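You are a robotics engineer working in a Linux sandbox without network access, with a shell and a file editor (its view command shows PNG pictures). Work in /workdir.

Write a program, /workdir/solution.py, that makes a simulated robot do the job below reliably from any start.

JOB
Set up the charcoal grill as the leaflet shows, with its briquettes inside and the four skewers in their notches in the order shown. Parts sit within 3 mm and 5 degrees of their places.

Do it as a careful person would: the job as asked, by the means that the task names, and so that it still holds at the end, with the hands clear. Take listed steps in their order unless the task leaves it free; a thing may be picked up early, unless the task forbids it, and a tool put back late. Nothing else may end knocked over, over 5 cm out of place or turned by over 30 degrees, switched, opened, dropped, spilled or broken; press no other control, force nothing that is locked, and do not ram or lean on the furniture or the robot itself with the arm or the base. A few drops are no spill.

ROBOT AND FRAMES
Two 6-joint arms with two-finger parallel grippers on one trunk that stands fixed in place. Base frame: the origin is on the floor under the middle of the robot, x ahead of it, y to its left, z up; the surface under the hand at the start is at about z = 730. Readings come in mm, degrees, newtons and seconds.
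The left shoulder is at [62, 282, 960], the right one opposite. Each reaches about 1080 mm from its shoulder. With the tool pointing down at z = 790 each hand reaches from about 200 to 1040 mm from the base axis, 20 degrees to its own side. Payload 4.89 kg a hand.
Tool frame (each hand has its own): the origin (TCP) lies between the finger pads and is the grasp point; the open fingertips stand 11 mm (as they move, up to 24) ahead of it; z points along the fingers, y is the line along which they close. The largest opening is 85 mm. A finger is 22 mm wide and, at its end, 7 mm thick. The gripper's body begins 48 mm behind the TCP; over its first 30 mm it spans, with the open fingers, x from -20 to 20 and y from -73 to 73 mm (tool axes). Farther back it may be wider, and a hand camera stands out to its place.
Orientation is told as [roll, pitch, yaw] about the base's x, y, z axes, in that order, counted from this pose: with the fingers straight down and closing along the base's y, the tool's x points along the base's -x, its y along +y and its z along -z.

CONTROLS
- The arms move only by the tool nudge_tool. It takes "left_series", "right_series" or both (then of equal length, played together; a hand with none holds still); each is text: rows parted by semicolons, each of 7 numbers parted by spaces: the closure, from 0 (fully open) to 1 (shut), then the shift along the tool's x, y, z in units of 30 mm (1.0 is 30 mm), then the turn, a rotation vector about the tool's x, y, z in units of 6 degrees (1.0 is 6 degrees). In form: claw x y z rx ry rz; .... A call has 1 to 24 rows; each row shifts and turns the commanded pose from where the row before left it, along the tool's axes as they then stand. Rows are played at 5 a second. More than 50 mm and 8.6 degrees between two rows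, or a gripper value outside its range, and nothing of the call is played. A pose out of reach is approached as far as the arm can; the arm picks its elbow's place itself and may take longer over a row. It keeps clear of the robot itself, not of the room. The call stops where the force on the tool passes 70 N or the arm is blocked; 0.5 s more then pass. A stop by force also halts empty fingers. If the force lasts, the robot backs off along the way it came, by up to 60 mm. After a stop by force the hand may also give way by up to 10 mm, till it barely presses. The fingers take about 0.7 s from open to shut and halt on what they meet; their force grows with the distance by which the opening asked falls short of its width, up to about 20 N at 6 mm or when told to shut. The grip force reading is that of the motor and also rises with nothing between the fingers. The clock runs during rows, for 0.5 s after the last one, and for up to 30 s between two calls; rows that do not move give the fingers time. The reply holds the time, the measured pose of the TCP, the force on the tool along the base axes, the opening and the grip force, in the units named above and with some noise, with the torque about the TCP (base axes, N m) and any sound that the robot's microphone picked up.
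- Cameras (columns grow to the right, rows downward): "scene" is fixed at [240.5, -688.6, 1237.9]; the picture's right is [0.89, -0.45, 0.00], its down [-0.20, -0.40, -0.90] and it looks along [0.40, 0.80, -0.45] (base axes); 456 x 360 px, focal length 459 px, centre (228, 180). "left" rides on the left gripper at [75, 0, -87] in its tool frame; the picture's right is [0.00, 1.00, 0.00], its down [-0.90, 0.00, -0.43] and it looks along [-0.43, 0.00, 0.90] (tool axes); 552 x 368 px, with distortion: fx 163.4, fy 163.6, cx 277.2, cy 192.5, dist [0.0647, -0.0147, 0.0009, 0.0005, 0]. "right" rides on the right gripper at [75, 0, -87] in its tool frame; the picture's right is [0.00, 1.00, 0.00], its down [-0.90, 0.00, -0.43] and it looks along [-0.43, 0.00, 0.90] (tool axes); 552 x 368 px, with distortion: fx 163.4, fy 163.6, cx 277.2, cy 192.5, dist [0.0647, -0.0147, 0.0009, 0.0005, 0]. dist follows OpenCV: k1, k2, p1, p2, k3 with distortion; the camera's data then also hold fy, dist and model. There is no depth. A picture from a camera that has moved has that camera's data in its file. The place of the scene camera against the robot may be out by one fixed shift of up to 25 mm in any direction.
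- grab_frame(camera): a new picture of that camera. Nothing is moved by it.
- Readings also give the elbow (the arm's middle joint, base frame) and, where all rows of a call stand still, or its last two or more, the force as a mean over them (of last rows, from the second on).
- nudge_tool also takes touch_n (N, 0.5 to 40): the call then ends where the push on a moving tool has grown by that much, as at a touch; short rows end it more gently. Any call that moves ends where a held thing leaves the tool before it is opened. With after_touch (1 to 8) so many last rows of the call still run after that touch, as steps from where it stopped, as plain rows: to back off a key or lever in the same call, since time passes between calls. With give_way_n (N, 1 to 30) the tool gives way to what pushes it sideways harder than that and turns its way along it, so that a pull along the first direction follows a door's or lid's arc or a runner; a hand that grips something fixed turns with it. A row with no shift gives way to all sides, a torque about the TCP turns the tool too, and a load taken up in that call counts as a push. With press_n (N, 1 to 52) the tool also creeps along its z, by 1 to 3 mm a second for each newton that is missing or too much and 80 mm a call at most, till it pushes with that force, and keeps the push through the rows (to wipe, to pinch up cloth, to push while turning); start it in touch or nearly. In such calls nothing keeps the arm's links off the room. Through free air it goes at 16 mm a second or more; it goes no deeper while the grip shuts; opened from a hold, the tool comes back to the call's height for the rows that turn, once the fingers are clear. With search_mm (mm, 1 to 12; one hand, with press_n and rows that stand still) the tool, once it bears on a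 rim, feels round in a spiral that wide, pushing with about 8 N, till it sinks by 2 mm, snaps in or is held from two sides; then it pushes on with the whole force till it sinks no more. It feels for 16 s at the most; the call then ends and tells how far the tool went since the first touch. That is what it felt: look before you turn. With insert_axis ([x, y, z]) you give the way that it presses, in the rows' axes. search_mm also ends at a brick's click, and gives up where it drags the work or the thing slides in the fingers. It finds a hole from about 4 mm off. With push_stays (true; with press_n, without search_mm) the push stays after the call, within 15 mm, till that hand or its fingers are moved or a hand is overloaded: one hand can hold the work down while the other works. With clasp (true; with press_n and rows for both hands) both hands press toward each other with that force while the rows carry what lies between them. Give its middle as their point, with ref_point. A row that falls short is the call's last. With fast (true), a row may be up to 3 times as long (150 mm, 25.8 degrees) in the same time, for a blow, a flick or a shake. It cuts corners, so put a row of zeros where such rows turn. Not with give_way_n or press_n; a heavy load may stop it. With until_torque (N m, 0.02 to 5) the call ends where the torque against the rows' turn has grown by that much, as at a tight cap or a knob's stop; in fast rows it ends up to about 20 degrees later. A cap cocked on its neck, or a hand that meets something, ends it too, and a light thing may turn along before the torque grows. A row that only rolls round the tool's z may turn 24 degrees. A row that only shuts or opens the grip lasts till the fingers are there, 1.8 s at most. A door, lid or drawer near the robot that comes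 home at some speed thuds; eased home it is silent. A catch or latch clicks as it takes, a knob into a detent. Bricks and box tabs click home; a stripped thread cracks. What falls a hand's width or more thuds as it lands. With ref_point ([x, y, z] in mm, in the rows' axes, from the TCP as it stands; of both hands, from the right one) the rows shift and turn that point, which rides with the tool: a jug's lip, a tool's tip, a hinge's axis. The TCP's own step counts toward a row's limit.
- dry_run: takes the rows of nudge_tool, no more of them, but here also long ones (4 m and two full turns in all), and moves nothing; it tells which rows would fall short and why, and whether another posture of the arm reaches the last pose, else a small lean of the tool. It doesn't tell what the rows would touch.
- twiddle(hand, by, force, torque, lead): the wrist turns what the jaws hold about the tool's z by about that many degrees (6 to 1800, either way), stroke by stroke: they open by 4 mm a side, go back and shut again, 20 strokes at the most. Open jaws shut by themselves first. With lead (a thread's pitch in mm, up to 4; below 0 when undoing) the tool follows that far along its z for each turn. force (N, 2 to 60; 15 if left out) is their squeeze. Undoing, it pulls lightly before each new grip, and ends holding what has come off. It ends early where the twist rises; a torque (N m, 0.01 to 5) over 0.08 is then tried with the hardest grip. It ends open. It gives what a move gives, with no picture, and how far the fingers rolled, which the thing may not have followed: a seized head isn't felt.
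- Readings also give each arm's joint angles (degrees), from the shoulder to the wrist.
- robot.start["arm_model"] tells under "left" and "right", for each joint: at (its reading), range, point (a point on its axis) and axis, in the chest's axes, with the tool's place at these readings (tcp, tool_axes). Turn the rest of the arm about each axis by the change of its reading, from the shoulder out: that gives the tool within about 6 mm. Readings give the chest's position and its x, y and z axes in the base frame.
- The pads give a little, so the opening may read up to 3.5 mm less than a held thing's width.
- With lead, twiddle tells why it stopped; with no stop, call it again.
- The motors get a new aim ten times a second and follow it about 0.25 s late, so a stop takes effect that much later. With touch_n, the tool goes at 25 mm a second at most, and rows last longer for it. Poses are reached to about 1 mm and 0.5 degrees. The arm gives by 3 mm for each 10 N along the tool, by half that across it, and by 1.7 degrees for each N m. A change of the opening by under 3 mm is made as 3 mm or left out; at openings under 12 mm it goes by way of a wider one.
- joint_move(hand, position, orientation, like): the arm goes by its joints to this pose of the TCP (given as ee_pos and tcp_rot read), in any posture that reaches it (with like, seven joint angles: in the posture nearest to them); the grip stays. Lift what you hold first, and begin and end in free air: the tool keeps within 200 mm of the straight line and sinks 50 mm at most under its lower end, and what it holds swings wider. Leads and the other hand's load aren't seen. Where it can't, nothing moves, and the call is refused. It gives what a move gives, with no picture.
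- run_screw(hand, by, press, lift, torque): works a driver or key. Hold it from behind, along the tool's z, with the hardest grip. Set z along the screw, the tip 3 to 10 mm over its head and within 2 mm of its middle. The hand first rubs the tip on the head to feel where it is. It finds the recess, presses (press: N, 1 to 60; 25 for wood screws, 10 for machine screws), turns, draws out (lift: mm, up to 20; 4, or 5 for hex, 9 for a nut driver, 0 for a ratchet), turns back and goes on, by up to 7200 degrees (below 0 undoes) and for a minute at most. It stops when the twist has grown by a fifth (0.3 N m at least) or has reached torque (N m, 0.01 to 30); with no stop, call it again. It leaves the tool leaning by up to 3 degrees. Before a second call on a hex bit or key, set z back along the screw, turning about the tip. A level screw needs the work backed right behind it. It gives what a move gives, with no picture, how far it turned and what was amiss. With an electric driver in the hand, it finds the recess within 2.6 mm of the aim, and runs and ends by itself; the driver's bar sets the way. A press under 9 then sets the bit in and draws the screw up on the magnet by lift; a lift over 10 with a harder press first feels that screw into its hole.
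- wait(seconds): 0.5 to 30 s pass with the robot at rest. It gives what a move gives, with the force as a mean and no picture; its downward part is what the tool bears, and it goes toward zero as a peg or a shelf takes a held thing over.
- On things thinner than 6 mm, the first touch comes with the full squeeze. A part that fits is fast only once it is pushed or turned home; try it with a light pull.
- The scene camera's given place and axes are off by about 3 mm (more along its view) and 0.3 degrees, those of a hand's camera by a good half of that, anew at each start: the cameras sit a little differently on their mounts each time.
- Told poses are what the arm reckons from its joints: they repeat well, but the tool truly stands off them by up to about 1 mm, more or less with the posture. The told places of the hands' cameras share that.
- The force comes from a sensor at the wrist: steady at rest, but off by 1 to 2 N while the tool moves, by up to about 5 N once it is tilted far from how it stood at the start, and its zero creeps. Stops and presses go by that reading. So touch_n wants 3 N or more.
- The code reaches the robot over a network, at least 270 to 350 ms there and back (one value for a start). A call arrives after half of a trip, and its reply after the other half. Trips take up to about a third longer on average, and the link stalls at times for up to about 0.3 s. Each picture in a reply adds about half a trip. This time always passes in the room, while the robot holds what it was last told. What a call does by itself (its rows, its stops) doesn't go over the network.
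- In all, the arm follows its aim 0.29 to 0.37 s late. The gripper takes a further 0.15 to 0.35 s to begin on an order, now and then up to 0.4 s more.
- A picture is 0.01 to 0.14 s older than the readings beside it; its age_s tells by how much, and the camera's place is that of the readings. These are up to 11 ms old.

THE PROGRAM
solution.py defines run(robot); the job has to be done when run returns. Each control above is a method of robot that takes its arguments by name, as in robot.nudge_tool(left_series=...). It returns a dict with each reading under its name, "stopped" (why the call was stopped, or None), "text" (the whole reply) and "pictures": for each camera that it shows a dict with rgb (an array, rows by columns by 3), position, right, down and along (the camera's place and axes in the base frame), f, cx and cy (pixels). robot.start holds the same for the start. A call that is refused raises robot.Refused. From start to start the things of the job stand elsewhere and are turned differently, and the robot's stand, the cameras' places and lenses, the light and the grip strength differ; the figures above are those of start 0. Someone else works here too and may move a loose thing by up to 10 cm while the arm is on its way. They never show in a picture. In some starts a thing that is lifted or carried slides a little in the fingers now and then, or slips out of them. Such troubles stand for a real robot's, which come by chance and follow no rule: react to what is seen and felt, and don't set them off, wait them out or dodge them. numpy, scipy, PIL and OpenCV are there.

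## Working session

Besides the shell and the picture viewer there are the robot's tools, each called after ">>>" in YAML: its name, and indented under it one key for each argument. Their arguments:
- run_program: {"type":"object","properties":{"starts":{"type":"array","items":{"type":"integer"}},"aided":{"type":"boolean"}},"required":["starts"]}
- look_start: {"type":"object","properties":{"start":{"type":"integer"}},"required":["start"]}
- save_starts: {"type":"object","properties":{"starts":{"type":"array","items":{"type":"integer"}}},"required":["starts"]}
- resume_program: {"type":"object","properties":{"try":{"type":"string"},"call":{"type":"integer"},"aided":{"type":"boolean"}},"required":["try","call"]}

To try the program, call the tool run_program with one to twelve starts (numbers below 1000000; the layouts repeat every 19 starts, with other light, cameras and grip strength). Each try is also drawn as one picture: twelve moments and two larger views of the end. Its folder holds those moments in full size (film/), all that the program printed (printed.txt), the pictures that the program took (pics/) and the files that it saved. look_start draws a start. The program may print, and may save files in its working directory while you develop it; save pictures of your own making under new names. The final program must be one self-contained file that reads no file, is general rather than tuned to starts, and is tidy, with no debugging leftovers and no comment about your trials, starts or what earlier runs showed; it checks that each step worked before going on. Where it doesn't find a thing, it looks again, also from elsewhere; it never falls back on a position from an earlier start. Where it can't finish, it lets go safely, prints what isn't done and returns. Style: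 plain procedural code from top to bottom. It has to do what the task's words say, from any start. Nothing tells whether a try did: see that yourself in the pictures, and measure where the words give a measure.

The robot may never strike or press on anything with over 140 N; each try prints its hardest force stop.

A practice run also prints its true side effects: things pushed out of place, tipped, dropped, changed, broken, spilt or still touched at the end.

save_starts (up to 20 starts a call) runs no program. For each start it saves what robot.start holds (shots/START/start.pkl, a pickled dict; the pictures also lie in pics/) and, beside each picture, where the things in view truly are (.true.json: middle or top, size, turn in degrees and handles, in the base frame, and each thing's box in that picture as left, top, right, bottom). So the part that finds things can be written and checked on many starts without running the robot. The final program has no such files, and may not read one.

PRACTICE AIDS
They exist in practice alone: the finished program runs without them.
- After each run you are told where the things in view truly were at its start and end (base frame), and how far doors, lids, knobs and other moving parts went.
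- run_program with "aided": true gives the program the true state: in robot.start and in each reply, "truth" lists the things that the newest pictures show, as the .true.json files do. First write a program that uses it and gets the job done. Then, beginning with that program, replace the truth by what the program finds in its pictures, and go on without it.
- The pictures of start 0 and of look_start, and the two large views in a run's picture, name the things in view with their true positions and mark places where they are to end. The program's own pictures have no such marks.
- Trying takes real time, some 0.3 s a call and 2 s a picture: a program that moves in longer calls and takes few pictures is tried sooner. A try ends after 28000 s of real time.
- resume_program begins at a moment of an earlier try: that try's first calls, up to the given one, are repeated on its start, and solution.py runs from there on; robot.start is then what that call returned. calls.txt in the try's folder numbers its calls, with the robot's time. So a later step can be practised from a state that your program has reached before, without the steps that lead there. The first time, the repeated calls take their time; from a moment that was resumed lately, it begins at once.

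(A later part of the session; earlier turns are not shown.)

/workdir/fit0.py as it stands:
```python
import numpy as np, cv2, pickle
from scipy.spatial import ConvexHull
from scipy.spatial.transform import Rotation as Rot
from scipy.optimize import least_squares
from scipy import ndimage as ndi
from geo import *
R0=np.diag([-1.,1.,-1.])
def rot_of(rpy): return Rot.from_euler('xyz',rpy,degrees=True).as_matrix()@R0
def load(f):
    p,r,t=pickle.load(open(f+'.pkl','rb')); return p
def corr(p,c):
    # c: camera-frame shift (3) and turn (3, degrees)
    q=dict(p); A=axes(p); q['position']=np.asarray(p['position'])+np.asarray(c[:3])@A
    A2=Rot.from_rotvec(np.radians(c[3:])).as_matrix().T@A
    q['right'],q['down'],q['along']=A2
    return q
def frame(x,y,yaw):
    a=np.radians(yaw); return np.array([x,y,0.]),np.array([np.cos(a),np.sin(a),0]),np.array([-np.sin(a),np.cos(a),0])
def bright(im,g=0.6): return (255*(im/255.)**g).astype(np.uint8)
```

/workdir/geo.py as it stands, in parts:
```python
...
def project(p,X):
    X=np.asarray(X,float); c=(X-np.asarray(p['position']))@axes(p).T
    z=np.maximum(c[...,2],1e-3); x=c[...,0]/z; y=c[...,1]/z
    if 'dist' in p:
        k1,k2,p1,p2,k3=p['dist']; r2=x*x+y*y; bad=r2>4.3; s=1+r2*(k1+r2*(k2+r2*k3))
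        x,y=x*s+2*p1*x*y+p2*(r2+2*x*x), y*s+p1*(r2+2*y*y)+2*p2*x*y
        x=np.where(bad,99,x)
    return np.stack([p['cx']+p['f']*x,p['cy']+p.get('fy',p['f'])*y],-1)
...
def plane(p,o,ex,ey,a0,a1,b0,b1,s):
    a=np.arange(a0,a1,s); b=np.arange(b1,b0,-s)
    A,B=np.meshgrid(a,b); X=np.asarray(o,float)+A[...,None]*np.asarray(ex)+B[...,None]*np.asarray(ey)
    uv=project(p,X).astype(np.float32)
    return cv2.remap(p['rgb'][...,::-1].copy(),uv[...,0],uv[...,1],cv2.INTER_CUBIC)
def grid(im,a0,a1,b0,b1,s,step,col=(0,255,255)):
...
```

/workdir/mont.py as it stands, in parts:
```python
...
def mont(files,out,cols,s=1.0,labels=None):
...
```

View /workdir/tmp/a.png

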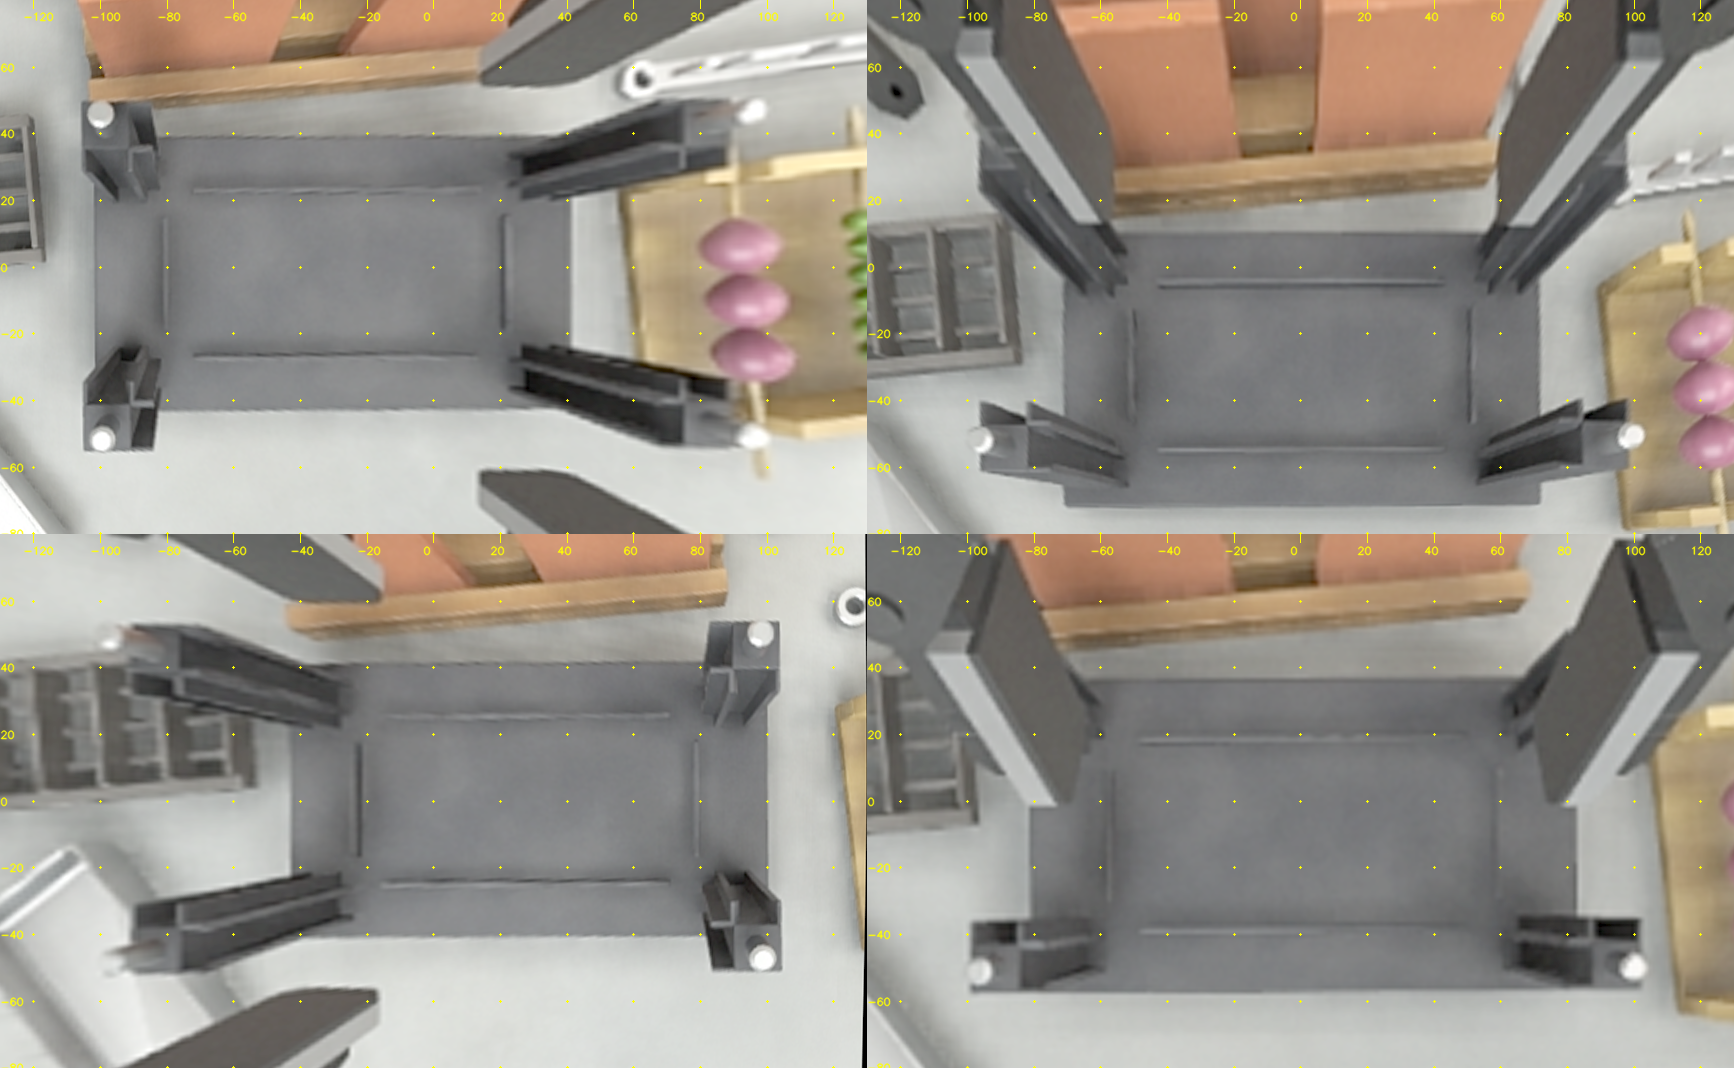

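```bash
cd /workdir; cat >> fit0.py <<'E'

def solid(pts):
    pts=np.asarray(pts,float); h=ConvexHull(pts)
    planes=[];fid=[]
    for e in h.equations:
        for k,q in enumerate(planes):
            if q[:3]@e[:3]>0.99999: fid.append(k); break
        else: fid.append(len(planes)); planes.append(e)
    planes=np.array(planes); edges=[]
    for i,nb in enumerate(h.neighbors):
        for j,n in enumerate(nb):
            if n>i and fid[n]!=fid[i]:
                a,b=np.delete(h.simplices[i],j); edges.append((a,b,fid[i],fid[n]))
    return dict(pts=pts,planes=planes,edges=np.array(edges))
def boxp(x0,x1,y0,y1,z0,z1): return [[x,y,z] for x in (x0,x1) for y in (y0,y1) for z in (z0,z1)]
def ringp(x,y,r,z,n=12): return [[x+r*np.cos(a),y+r*np.sin(a),z] for a in np.arange(n)*2*np.pi/n]
def cast(solids,o,d):
    best=np.full(len(d),np.inf)
    for s in solids:
        P=s['planes']; den=d@P[:,:3].T; num=-(P[:,:3]@o+P[:,3])
        with np.errstate(divide='ignore',invalid='ignore'): t=num/den
        tin=np.where(den<0,t,-np.inf).max(1); tout=np.where(den>=0,t,np.inf).min(1)
        best=np.where((tin<tout)&(tin>0),np.minimum(best,tin),best)
    return best
def pose_of(v): return np.asarray(v[:3],float),Rot.from_euler('xyz',v[3:6],degrees=True).as_matrix()
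def samples(solids,pic,t,R,step=2.5,crease=0.5):
    o=R.T@(np.asarray(pic['position'])-t); out=[]
    for k,s in enumerate(solids):
        P=s['planes']; front=P[:,:3]@o+P[:,3]>0
        for a,b,f,g in s['edges']:
            if not(front[f] or front[g]): continue
            if front[f] and front[g] and P[f,:3]@P[g,:3]>crease: continue
            A,B=s['pts'][a],s['pts'][b]
            L=np.linalg.norm(np.diff(project(pic,np.array([A,B])@R.T+t),axis=0))
            n=int(np.clip(L/step,1,60))
            for u in (np.arange(n)+.5)/n: out.append((k,a,b,u,front[f]!=front[g]))
    out=np.array(out)
    X,T=spoints(solids,out)
    d=X-o; L=np.linalg.norm(d,axis=1)
    vis=cast(solids,o,d/L[:,None])>L-0.4
    return out[vis]
def spoints(solids,sm):
    off=np.cumsum([0]+[len(s['pts']) for s in solids]); V=np.vstack([s['pts'] for s in solids])
    k=sm[:,0].astype(int); A=V[off[k]+sm[:,1].astype(int)]; B=V[off[k]+sm[:,2].astype(int)]
    T=B-A
    return A+T*sm[:,3:4],T/np.linalg.norm(T,axis=1)[:,None]
def grip_mask(uv):
    u=np.abs(uv[:,0]-277); return (uv[:,1]<205)|((u<48)&(uv[:,1]<290))
def draw(pic,solids,t,R,scale=3,box=None,g=0.6,col=(0,255,0)):
    sm=samples(solids,pic,t,R,step=1.5,crease=0.9); X,_=spoints(solids,sm); uv=project(pic,X@R.T+t)
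    im=cv2.resize(bright(pic['rgb'][...,::-1],g),None,fx=scale,fy=scale,interpolation=cv2.INTER_CUBIC)
    q=np.round((uv+.5)*scale-.5).astype(int); ok=(q[:,0]>=0)&(q[:,0]<im.shape[1])&(q[:,1]>=0)&(q[:,1]<im.shape[0])
    im[q[ok,1],q[ok,0]]=col
    if box is None:
        lo=np.maximum(q[ok].min(0)-15,0); hi=q[ok].max(0)+15; return im[lo[1]:hi[1],lo[0]:hi[0]]
    return im[box[1]*scale:box[3]*scale,box[0]*scale:box[2]*scale]
def search(pic,uv,n,rng,thr=2.0):
    if 'lab' not in pic: pic['lab']=cv2.GaussianBlur(pic['rgb'].astype(np.float32),(0,0),0.6)
    s=np.arange(-rng-1,rng+1.01,0.25); tg=np.stack([-n[:,1],n[:,0]],1); prof=0
    for w in (-1,0,1):
        P=(uv[:,None]+w*tg[:,None]+s[None,:,None]*n[:,None]).astype(np.float32)
        prof=prof+cv2.remap(pic['lab'],P[...,0],P[...,1],cv2.INTER_CUBIC)/3
    g=np.linalg.norm(prof[:,4:]-prof[:,:-4],axis=2)/1.73; s=s[2:-2]
    pk=(g[:,1:-1]>=g[:,:-2])&(g[:,1:-1]>g[:,2:])
    sc=np.where(pk,g[:,1:-1]*np.exp(-.5*(s[1:-1]/rng)**2*2),0); j=sc.argmax(1)+1; i=np.arange(len(uv))
    a,b,c=g[i,j-1],g[i,j],g[i,j+1]; off=s[j]+.25*np.clip(.5*(a-c)/np.minimum(a-2*b+c,-1e-6),-1,1)
    return off,np.where(sc.max(1)>0,b,0)
def fit(pics,make,dims,free,pose,pfree,cam,cfree,rngs=(4,3,2,1.5,1.5),thr=3,verbose=True,mask=grip_mask,crease=0.5):
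    dims=dict(dims); pose=np.array(pose,float); cam=np.array(cam,float)
    for rng in rngs:
        solids=[solid(p) for p in make(dims)]; t,R=pose_of(pose); data=[]
        for p in pics:
            q=corr(p,cam); sm=samples(solids,q,t,R,crease=crease); X,T=spoints(solids,sm)
            uv=project(q,X@R.T+t); tg=project(q,(X+.1*T)@R.T+t)-uv; tg/=np.linalg.norm(tg,axis=1)[:,None]+1e-12
            n=np.stack([tg[:,1],-tg[:,0]],1)
            ok=mask(uv)&(uv[:,0]>6)&(uv[:,0]<545)&(uv[:,1]>6)
            sm,uv,n=sm[ok],uv[ok],n[ok]
            if len(sm)==0: continue
            off,g=search(p,uv,n,rng); ok=g>thr
            data.append((p,sm[ok],(uv+off[:,None]*n)[ok],n[ok],np.sqrt(np.minimum(g[ok],15)/15)))
        def unpack(x):
            d=dict(dims); d.update(zip(free,x)); ps=pose.copy(); ps[pfree]=x[len(free):len(free)+len(pfree)]; c=cam.copy(); c[cfree]=x[len(free)+len(pfree):]
            return d,ps,c
        def res(x,split=False):
            d,ps,c=unpack(x); ss=[dict(pts=np.asarray(p,float)) for p in make(d)]; t,R=pose_of(ps); out=[]
            for p,sm,uv,n,w in data:
                X,_=spoints(ss,sm); out.append(((project(corr(p,c),X@R.T+t)-uv)*n).sum(1)*w)
            return out if split else np.concatenate(out+[(x-x0)*0.1])
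        x0=np.array([dims[k] for k in free]+list(pose[pfree])+list(cam[cfree]),float)
        r=least_squares(res,x0,loss='cauchy',f_scale=max(.25,rng/6),diff_step=None,max_nfev=15); dims,pose,cam=unpack(r.x)
    if verbose:
        print({k:round(dims[k],2) for k in free},'pose',np.round(pose,2),'cam',np.round(cam,3)); print('med',[round(float(np.median(np.abs(e))),2) for e in res(r.x,True)])
    return dims,pose,cam
E
cat > m_base.py <<'E'
from fit0 import *
R='runs/004_start11/'
def make(d):
    S=[boxp(-d['L'],d['L'],-d['W'],d['W'],d['z0'],d['z1'])]
    for sx in(-1,1):
        for sy in(-1,1):
            m=np.array([sx,sy,1])
            S.append(np.array(boxp(d['xi'],d['xo'],d['yi'],d['yo'],d['z1'],d['zt']))*m)
            S.append(np.array(ringp(d['px'],d['py'],d['r'],d['zt'],16)+ringp(d['px'],d['py'],d['r'],d['zc'],16)+ringp(d['px'],d['py'],d['r2'],d['zp'],16))*m)
            S.append(np.array(boxp(d['xf'],d['xi'],d['yo']-d['t'],d['yo'],d['z1'],d['zb'])+boxp(d['xf'],d['xi'],d['yo']-d['t2'],d['yo'],d['zb'],d['zf']))*m)
            S.append(np.array(boxp(d['xo']-d['t'],d['xo'],d['yf'],d['yi'],d['z1'],d['zb'])+boxp(d['xo']-d['t2'],d['xo'],d['yf'],d['yi'],d['zb'],d['zf']))*m)
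            S.append(np.array(boxp(d['xf'],d['xi'],d['yj'],d['yj']+d['t'],d['z1'],d['zb'])+boxp(d['xf'],d['xi'],d['yj'],d['yj']+d['t2'],d['zb'],d['zf']))*m)
            S.append(np.array(boxp(d['xj'],d['xj']+d['t'],d['yf'],d['yi'],d['z1'],d['zb'])+boxp(d['xj'],d['xj']+d['t2'],d['yf'],d['yi'],d['zb'],d['zf']))*m)
            S.append(np.array(ringp(d['fx'],d['fy'],d['fr'],0,16)+ringp(d['fx'],d['fy'],d['fr'],d['z0'],16))*m)
        S.append(np.array(boxp(-d['rl'],d['rl'],d['ry'],d['ry']+d['rt'],d['z1'],d['rz']))*[1,sx,1])
        S.append(np.array(boxp(d['rx'],d['rx']+d['rt'],-d['rw'],d['rw'],d['z1'],d['rz']))*[sx,1,1])
    return S
dims=dict(L=118,W=68,z0=8,z1=14,xi=92,xo=108,yi=42,yo=58,zt=88,px=100,py=50,r=4,r2=3,zc=101,zp=103,xf=85,yf=35,t=2.5,t2=1.2,zb=80,zf=87,yj=40,xj=90,fx=100,fy=50,fr=10,rl=70,ry=39,rt=2,rz=18,rx=81,rw=28)
if __name__=='__main__':
    pics=[load(R+'b%d'%i) for i in range(11)]
    d,pose,cam=fit(pics,lambda d:make(d)[:1],dims,['z1'],[522.5,157,730,0,0,-95],[0,1,5],np.zeros(6),[0,1,3,4])
    o,ex,ey=frame(*pose[[0,1,5]])
    ims=[]
    for k in ['p0','p1']:
        p=corr(load(R+k),cam)
        for z in [816,822]:
            ims.append(grid(bright(plane(p,o+[0,0,z],ex,ey,-115,-75,-65,-25,0.07),.5),-115,-75,-65,-25,0.07,5))
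    mont(ims,'tmp/a.png',2,1)
E
time python3 m_base.py
```

```text
{'z1': np.float64(16.46)} pose [521.96 157.83 730.     0.     0.   -94.68] cam [1.683 0.646 0.    0.191 0.079 0.   ]
med [0.14, 0.11, 0.1, 0.24, 0.1, 0.11, 0.1, 0.11, 0.18, 0.26, 0.26]
real	0m1.188s
user	0m1.852s
sys	0m0.147s
```

View /workdir/tmp/a.png

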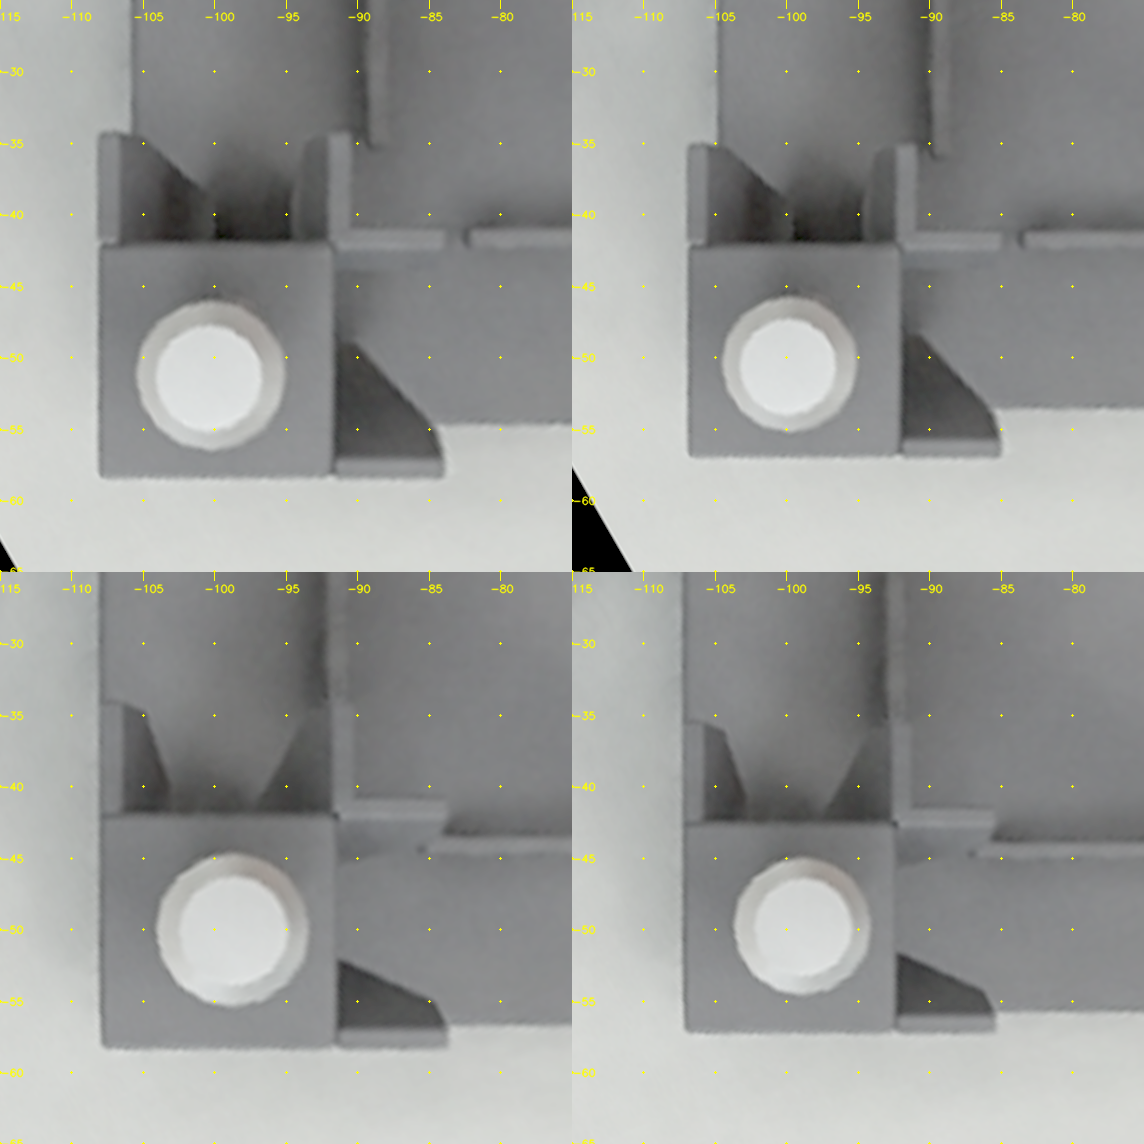

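```bash
cd /workdir; sed -i 's/{k:round(dims\[k\],2) for k in free}/{k:round(float(dims[k]),2) for k in free}/' fit0.py; cat > t.py <<'E'
from m_base import *
import m_base
dims.update(z0=10,z1=16,xi=91.5,xo=107.5,yi=41.5,yo=57.5,zt=87,px=99,py=49,xf=84,yf=34,yj=41,xj=90.5,zf=87,zb=80,rz=20,t=3,t2=1.4)
pics=[load(R+'b%d'%i) for i in range(11)]+[load(R+k) for k in ['p0','p1','p2','p3','s0','s1','s2']]
d,pose,cam=fit(pics,make,dims,['z1','z0','xo','yo','zt','px','py','zp','zf'],[521.96,157.83,730,0,0,-94.68],[0,1,5],[1.68,.65,0,.19,.08,0],[0,1,2,3,4,5],rngs=(4,3,2))
d,pose,cam=fit(pics,make,d,[k for k in d if k not in('L',)],pose,[0,1,5],cam,[0,1,2,3,4,5],rngs=(3,2,1.5,1.5),crease=0.9)
pickle.dump((d,pose,cam),open('base11.pkl','wb'))
S=[solid(p) for p in make(d)]
mont([draw(corr(pics[i],cam),S,*pose_of(pose),scale=3,box=(130,20,420,220)) for i in (1,11,13,14)],'tmp/a.png',2)
E
time python3 t.py
```

```text
{'z1': 18.81, 'z0': 12.97, 'xo': 107.37, 'yo': 57.87, 'zt': 89.83, 'px': 98.99, 'py': 49.52, 'zp': 101.34, 'zf': 89.69} pose [521.82 157.65 730.     0.     0.   -94.67] cam [ 1.214  0.962 -0.304  0.14   0.192  0.035]
med [0.35, 0.49, 0.4, 0.46, 0.4, 0.42, 0.37, 0.45, 0.4, 0.42, 0.45, 0.4, 0.51, 0.44, 0.47, 0.44, 0.65, 0.6]
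{'W': 67.99, 'z0': 11.81, 'z1': 17.5, 'xi': 92.78, 'xo': 108.66, 'yi': 42.67, 'yo': 58.54, 'zt': 88.35, 'px': 100.14, 'py': 50.05, 'r': 4.03, 'r2': 2.84, 'zc': 100.09, 'zp': 101.55, 'xf': 85.18, 'yf': 35.23, 't': 2.84, 't2': 1.38, 'zb': 85.81, 'zf': 88.55, 'yj': 41.68, 'xj': 91.62, 'fx': 108.33, 'fy': 65.65, 'fr': 24.16, 'rl': 69.97, 'ry': 41.06, 'rt': 0.18, 'rz': 18.69, 'rx': 83.69, 'rw': 28.13} pose [521.9  157.74 730.     0.     0.   -94.49] cam [ 1.118 -0.478 -0.77  -0.088  0.219 -0.109]
med [0.26, 0.23, 0.24, 0.38, 0.21, 0.24, 0.26, 0.31, 0.29, 0.35, 0.23, 0.24, 0.29, 0.25, 0.31, 0.3, 0.25, 0.26]
real	0m22.752s
user	0m34.426s
sys	0m0.232s
```

View /workdir/tmp/a.png

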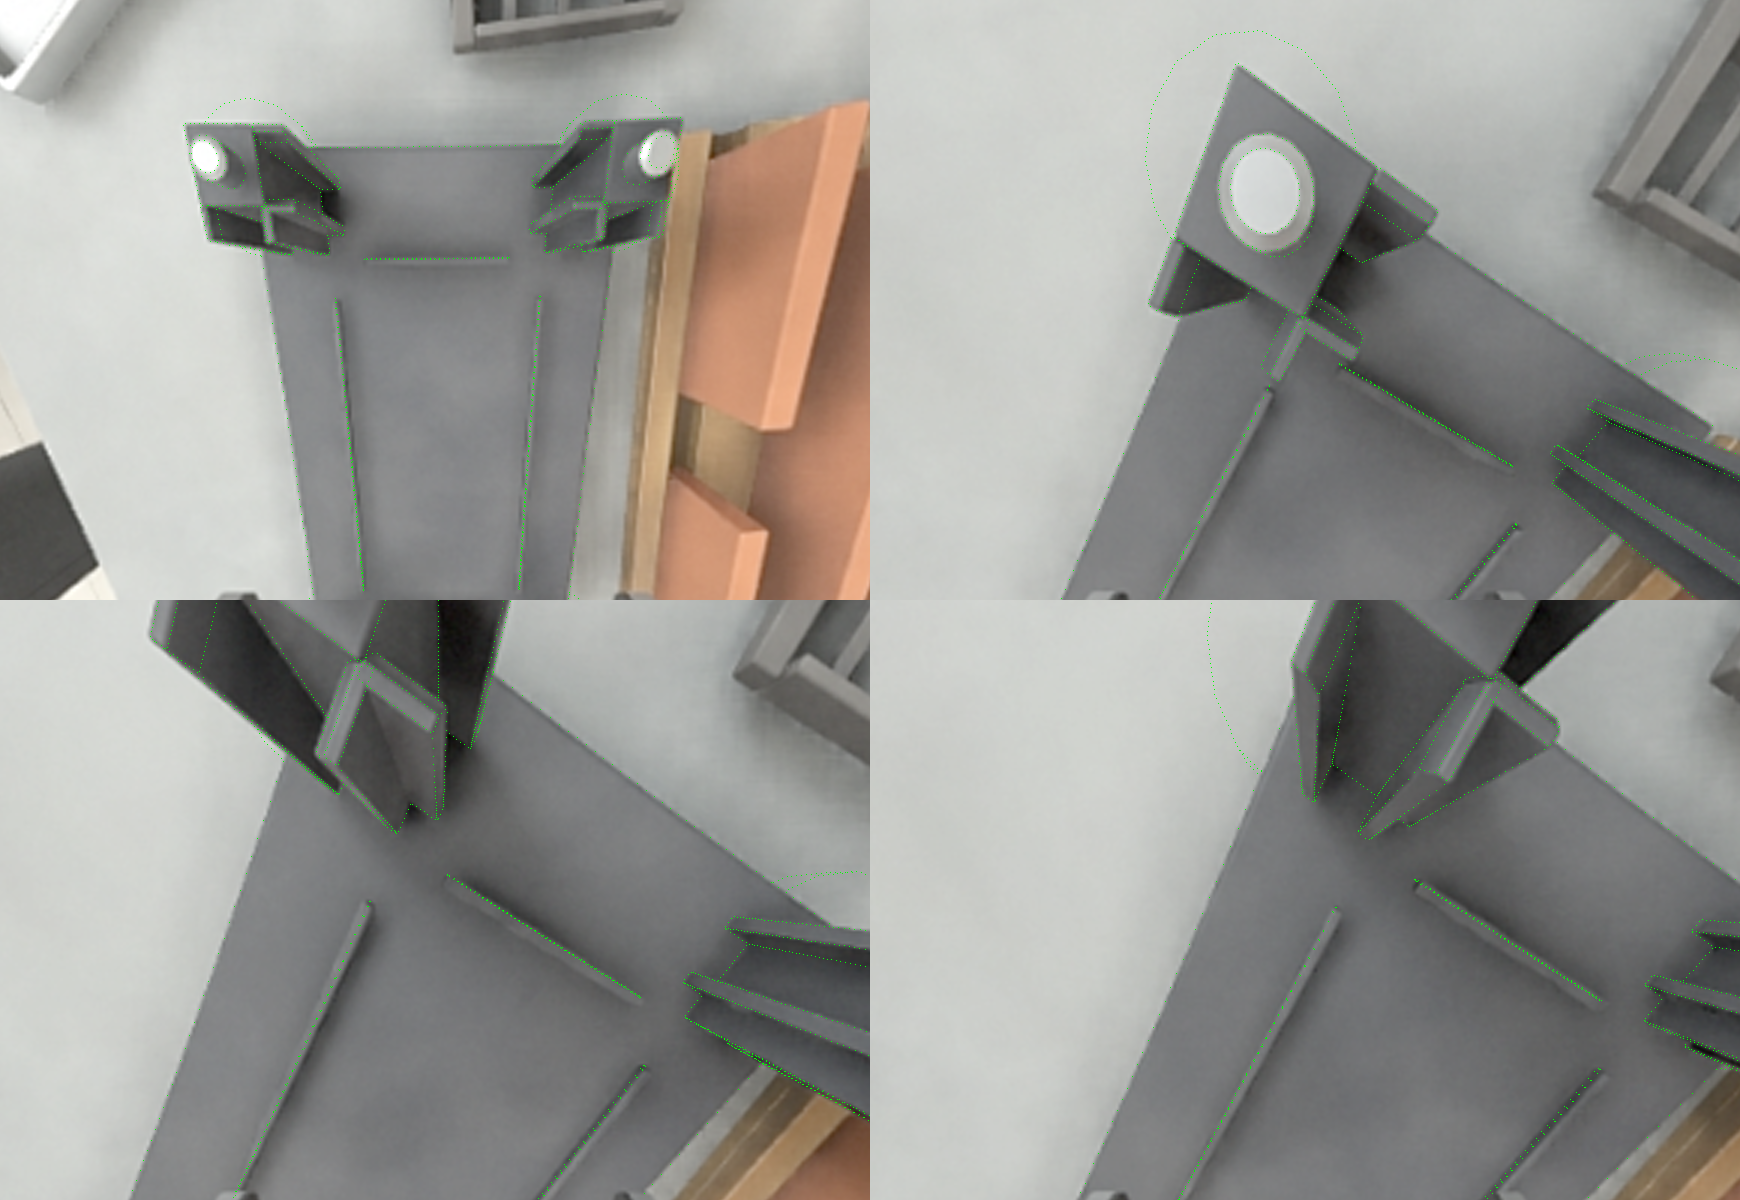

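```bash
cd /workdir; cat > t.py <<'E'
from m_base import *
d,pose,cam=pickle.load(open('base11.pkl','rb'))
d.update(fx=100,fy=50,fr=11,ry=39,rx=81,rt=2,rz=22.5)
for k in ['z0','z1','zt','zc','zp','zb','zf']: d[k]+=1
cam[2]-=1
names=['b%d'%i for i in range(11)]+['p0','p1','p2','p3','s0','s1','s2']
pics=[load(R+k) for k in names]
cs=[cam.copy() for p in pics]
for it in range(3):
    for i,p in enumerate(pics):
        _,_,cs[i]=fit([p],make,d,[],pose,[],cs[i],[0,1,2,3,4,5],rngs=(2,1.5,1.5),verbose=False)
    qs=[corr(p,c) for p,c in zip(pics,cs)]
    d,_,_=fit(qs,make,d,[k for k in d if k not in('L','zp','rt')],pose,[],np.zeros(6),[],rngs=(2,1.5),crease=0.9)
for k,p,q,c in zip(names,pics,qs,cs): print(k,np.round(c,2),np.round(q['position']-p['position'],2))
pickle.dump((d,pose,cs),open('base11b.pkl','wb'))
S=[solid(p) for p in make(d)]
mont([draw(qs[i],S,*pose_of(pose),scale=3,box=b) for i,b in ((14,(130,20,420,180)),(15,(130,100,420,260)),(17,(40,150,330,260)),(16,(130,150,420,260)))],'tmp/a.png',2)
E
time python3 t.py
```

```text
{'W': 68.04, 'z0': 12.54, 'z1': 18.46, 'xi': 92.8, 'xo': 108.66, 'yi': 42.65, 'yo': 58.56, 'zt': 89.32, 'px': 100.12, 'py': 50.0, 'r': 3.99, 'r2': 2.85, 'zc': 101.37, 'xf': 85.18, 'yf': 35.21, 't': 2.85, 't2': 1.38, 'zb': 86.72, 'zf': 89.48, 'yj': 41.67, 'xj': 91.62, 'fx': 99.69, 'fy': 51.54, 'fr': 10.22, 'rl': 69.72, 'ry': 39.27, 'rz': 22.83, 'rx': 81.72, 'rw': 27.97} pose [521.9  157.74 730.     0.     0.   -94.49] cam [0. 0. 0. 0. 0. 0.]
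med [0.23, 0.21, 0.23, 0.18, 0.2, 0.22, 0.22, 0.25, 0.28, 0.23, 0.23, 0.21, 0.22, 0.2, 0.23, 0.24, 0.28, 0.38]
{'W': 68.03, 'z0': 12.44, 'z1': 18.44, 'xi': 92.81, 'xo': 108.66, 'yi': 42.64, 'yo': 58.54, 'zt': 89.29, 'px': 100.11, 'py': 50.02, 'r': 3.99, 'r2': 2.84, 'zc': 101.39, 'xf': 85.21, 'yf': 35.21, 't': 2.85, 't2': 1.37, 'zb': 86.66, 'zf': 89.43, 'yj': 41.66, 'xj': 91.63, 'fx': 99.54, 'fy': 51.79, 'fr': 10.19, 'rl': 69.74, 'ry': 39.5, 'rz': 22.9, 'rx': 81.75, 'rw': 28.03} pose [521.9  157.74 730.     0.     0.   -94.49] cam [0. 0. 0. 0. 0. 0.]
med [0.26, 0.2, 0.21, 0.17, 0.18, 0.21, 0.25, 0.27, 0.3, 0.22, 0.22, 0.18, 0.17, 0.22, 0.18, 0.25, 0.27, 0.34]
{'W': 68.0, 'z0': 12.35, 'z1': 18.43, 'xi': 92.8, 'xo': 108.66, 'yi': 42.64, 'yo': 58.52, 'zt': 89.3, 'px': 100.11, 'py': 50.03, 'r': 3.99, 'r2': 2.83, 'zc': 101.37, 'xf': 85.22, 'yf': 35.2, 't': 2.86, 't2': 1.38, 'zb': 86.64, 'zf': 89.43, 'yj': 41.65, 'xj': 91.64, 'fx': 99.38, 'fy': 52.0, 'fr': 10.19, 'rl': 69.67, 'ry': 39.61, 'rz': 22.95, 'rx': 81.75, 'rw': 27.98} pose [521.9  157.74 730.     0.     0.   -94.49] cam [0. 0. 0. 0. 0. 0.]
med [0.27, 0.2, 0.18, 0.17, 0.17, 0.21, 0.26, 0.28, 0.3, 0.2, 0.24, 0.16, 0.16, 0.22, 0.16, 0.26, 0.27, 0.38]
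b0 [ 1.12 -0.68 -2.18 -0.26  0.19 -0.2 ] [1.91 0.14 1.67]
b1 [ 1.63 -0.25 -1.64 -0.14  0.09 -0.2 ] [1.71 0.78 1.37]
b2 [ 1.52 -0.24 -1.84 -0.15  0.16 -0.13] [0.52 1.75 1.56]
b3 [ 1.77  0.17 -1.72 -0.17  0.05 -0.18] [-0.43  1.81  1.63]
b4 [ 1.53  0.34 -1.87 -0.02  0.12 -0.15] [-1.36  0.86  1.84]
b5 [ 0.87  0.26 -1.58  0.02  0.29 -0.09] [-0.9  -0.36  1.54]
b6 [ 1.1  -0.12 -1.64 -0.11  0.27 -0.09] [-0.32 -1.34  1.43]
b7 [ 1.05 -0.29 -1.74 -0.18  0.23 -0.11] [ 0.59 -1.34  1.45]
b8 [ 0.79 -0.12 -1.37  0.03  0.26 -0.18] [-0.8  -0.07  1.37]
b9 [ 2.84 -0.6  -1.84 -0.15 -0.16 -0.19] [-0.36  2.88  1.83]
b10 [ 1.69  0.52 -1.79 -0.07  0.11 -0.16] [-0.61  1.75  1.7 ]
p0 [ 1.09 -0.06 -1.51 -0.02  0.22 -0.08] [0.69 1.1  1.34]
p1 [ 1.09 -0.09 -1.33 -0.02  0.22 -0.09] [0.72 1.05 1.17]
p2 [ 1.27 -0.1  -1.4  -0.04  0.21 -0.06] [0.86 1.16 1.22]
p3 [ 1.02 -0.4  -1.34 -0.07  0.26  0.03] [0.53 1.27 1.04]
s0 [ 1.08  1.83 -1.8   0.34  0.26 -0.13] [-0.56  1.14  2.48]
s1 [-5.58 -0.27  1.03 -0.1   1.8  -0.88] [ 0.25 -5.63 -0.73]
s2 [17.55  0.87  2.76  0.34 -3.94 -0.  ] [ 4.32 17.25 -0.62]
real	0m32.437s
user	0m39.715s
sys	0m0.156s
```

View /workdir/tmp/a.png

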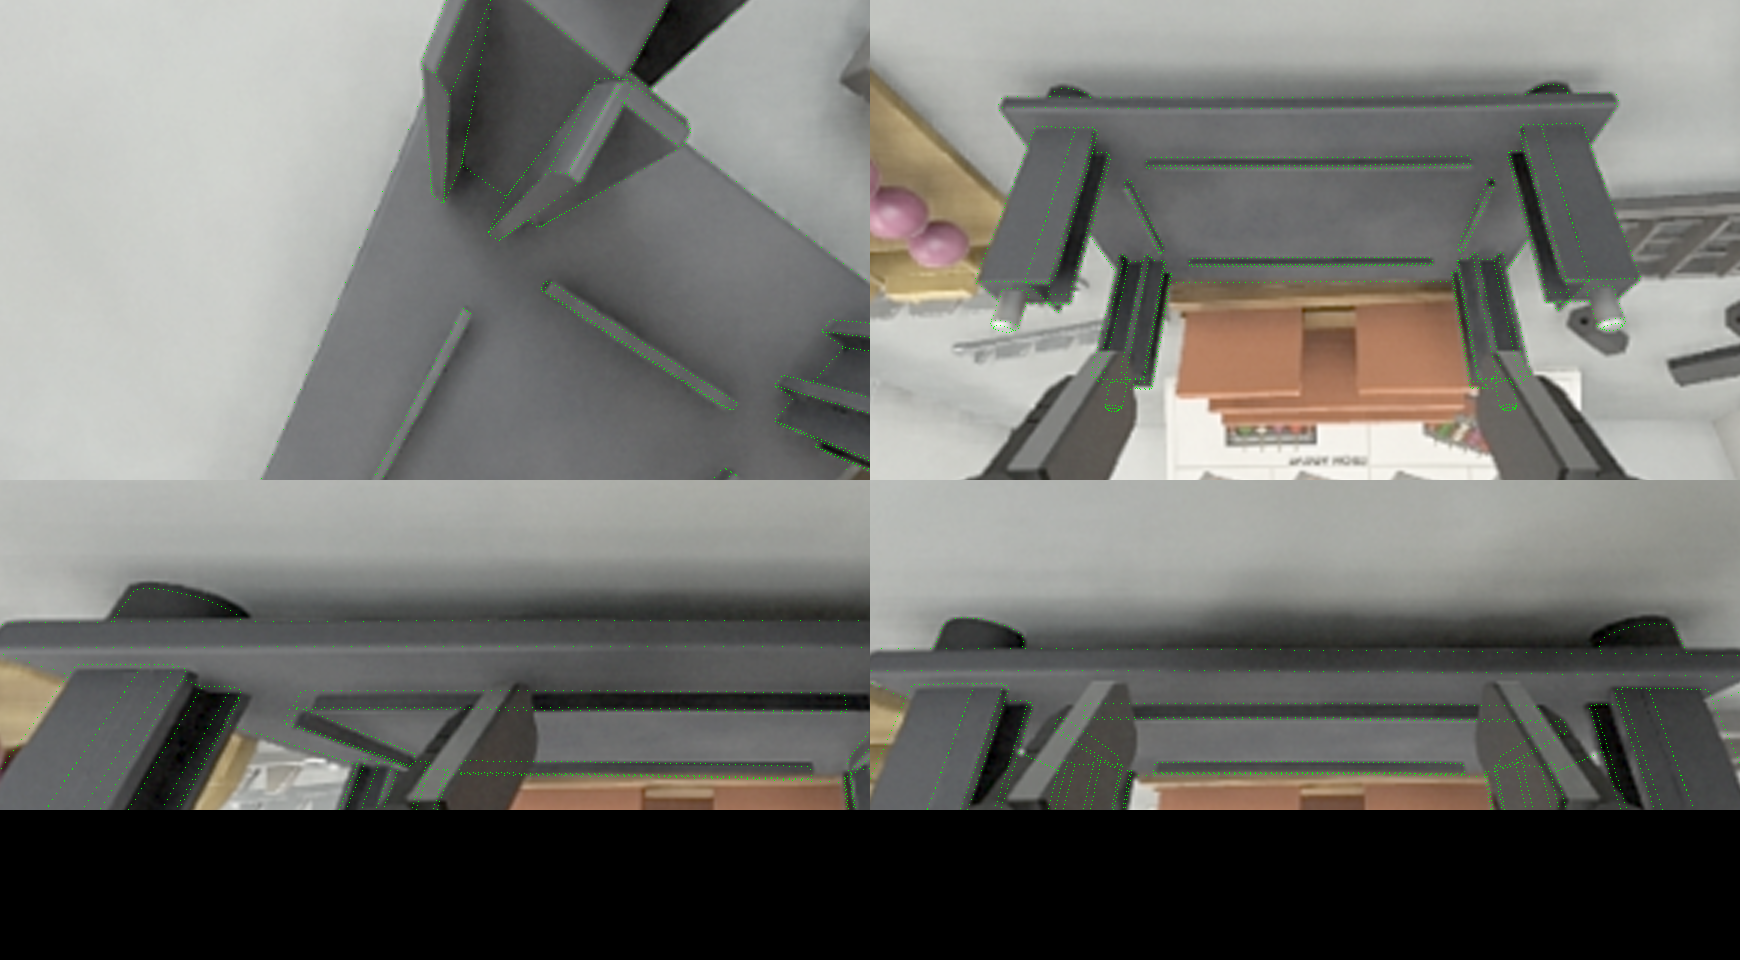

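```bash
cd /workdir; cat > t.py <<'E'
from fit0 import *
R='runs/004_start11/'
cam=[1.25,-.1,-1.3,-.05,.2,-.1]
ims=[]
o,ex,ey=frame(578,380.5,-90)
for k in ['g0','g1']:
    p=corr(load(R+k),cam); ims.append(grid(bright(plane(p,o+[0,0,750],ex,ey,-90,90,-50,50,0.2),.8),-90,90,-50,50,0.2,10))
p=load(R+'g2'); ims.append(cv2.resize(bright(p['rgb'][130:260,165:390,::-1],.8),None,fx=4,fy=4,interpolation=cv2.INTER_CUBIC))
o,ex,ey=frame(434,373,33)
for k in ['n0']:
    p=corr(load(R+k),cam); ims.append(grid(bright(plane(p,o+[0,0,748],ex,ey,-90,90,-50,50,0.2),1.2),-90,90,-50,50,0.2,10))
mont(ims,'tmp/a.png',2)
ims=[]
o,ex,ey=frame(615,-117,-86)
for k,z in [('r0',735),('r0',749),('r2',735)]:
    p=corr(load(R+k),cam); ims.append(grid(bright(plane(p,o+[0,0,z],ex,ey,-115,115,-16,16,0.125),1.3),-115,115,-16,16,0.125,10,(0,0,255)))
p=corr(load(R+'r4'),cam); ims.append(grid(bright(plane(p,o+[0,0,730]-2*ey,ex,[0,0,1],-115,115,-12,28,0.125),1.3),-115,115,-12,28,0.125,10,(0,0,255)))
cv2.imwrite('tmp/b.png',np.vstack(ims))
E
time python3 t.py
```

```text
real	0m0.912s
user	0m0.978s
sys	0m0.148s
```

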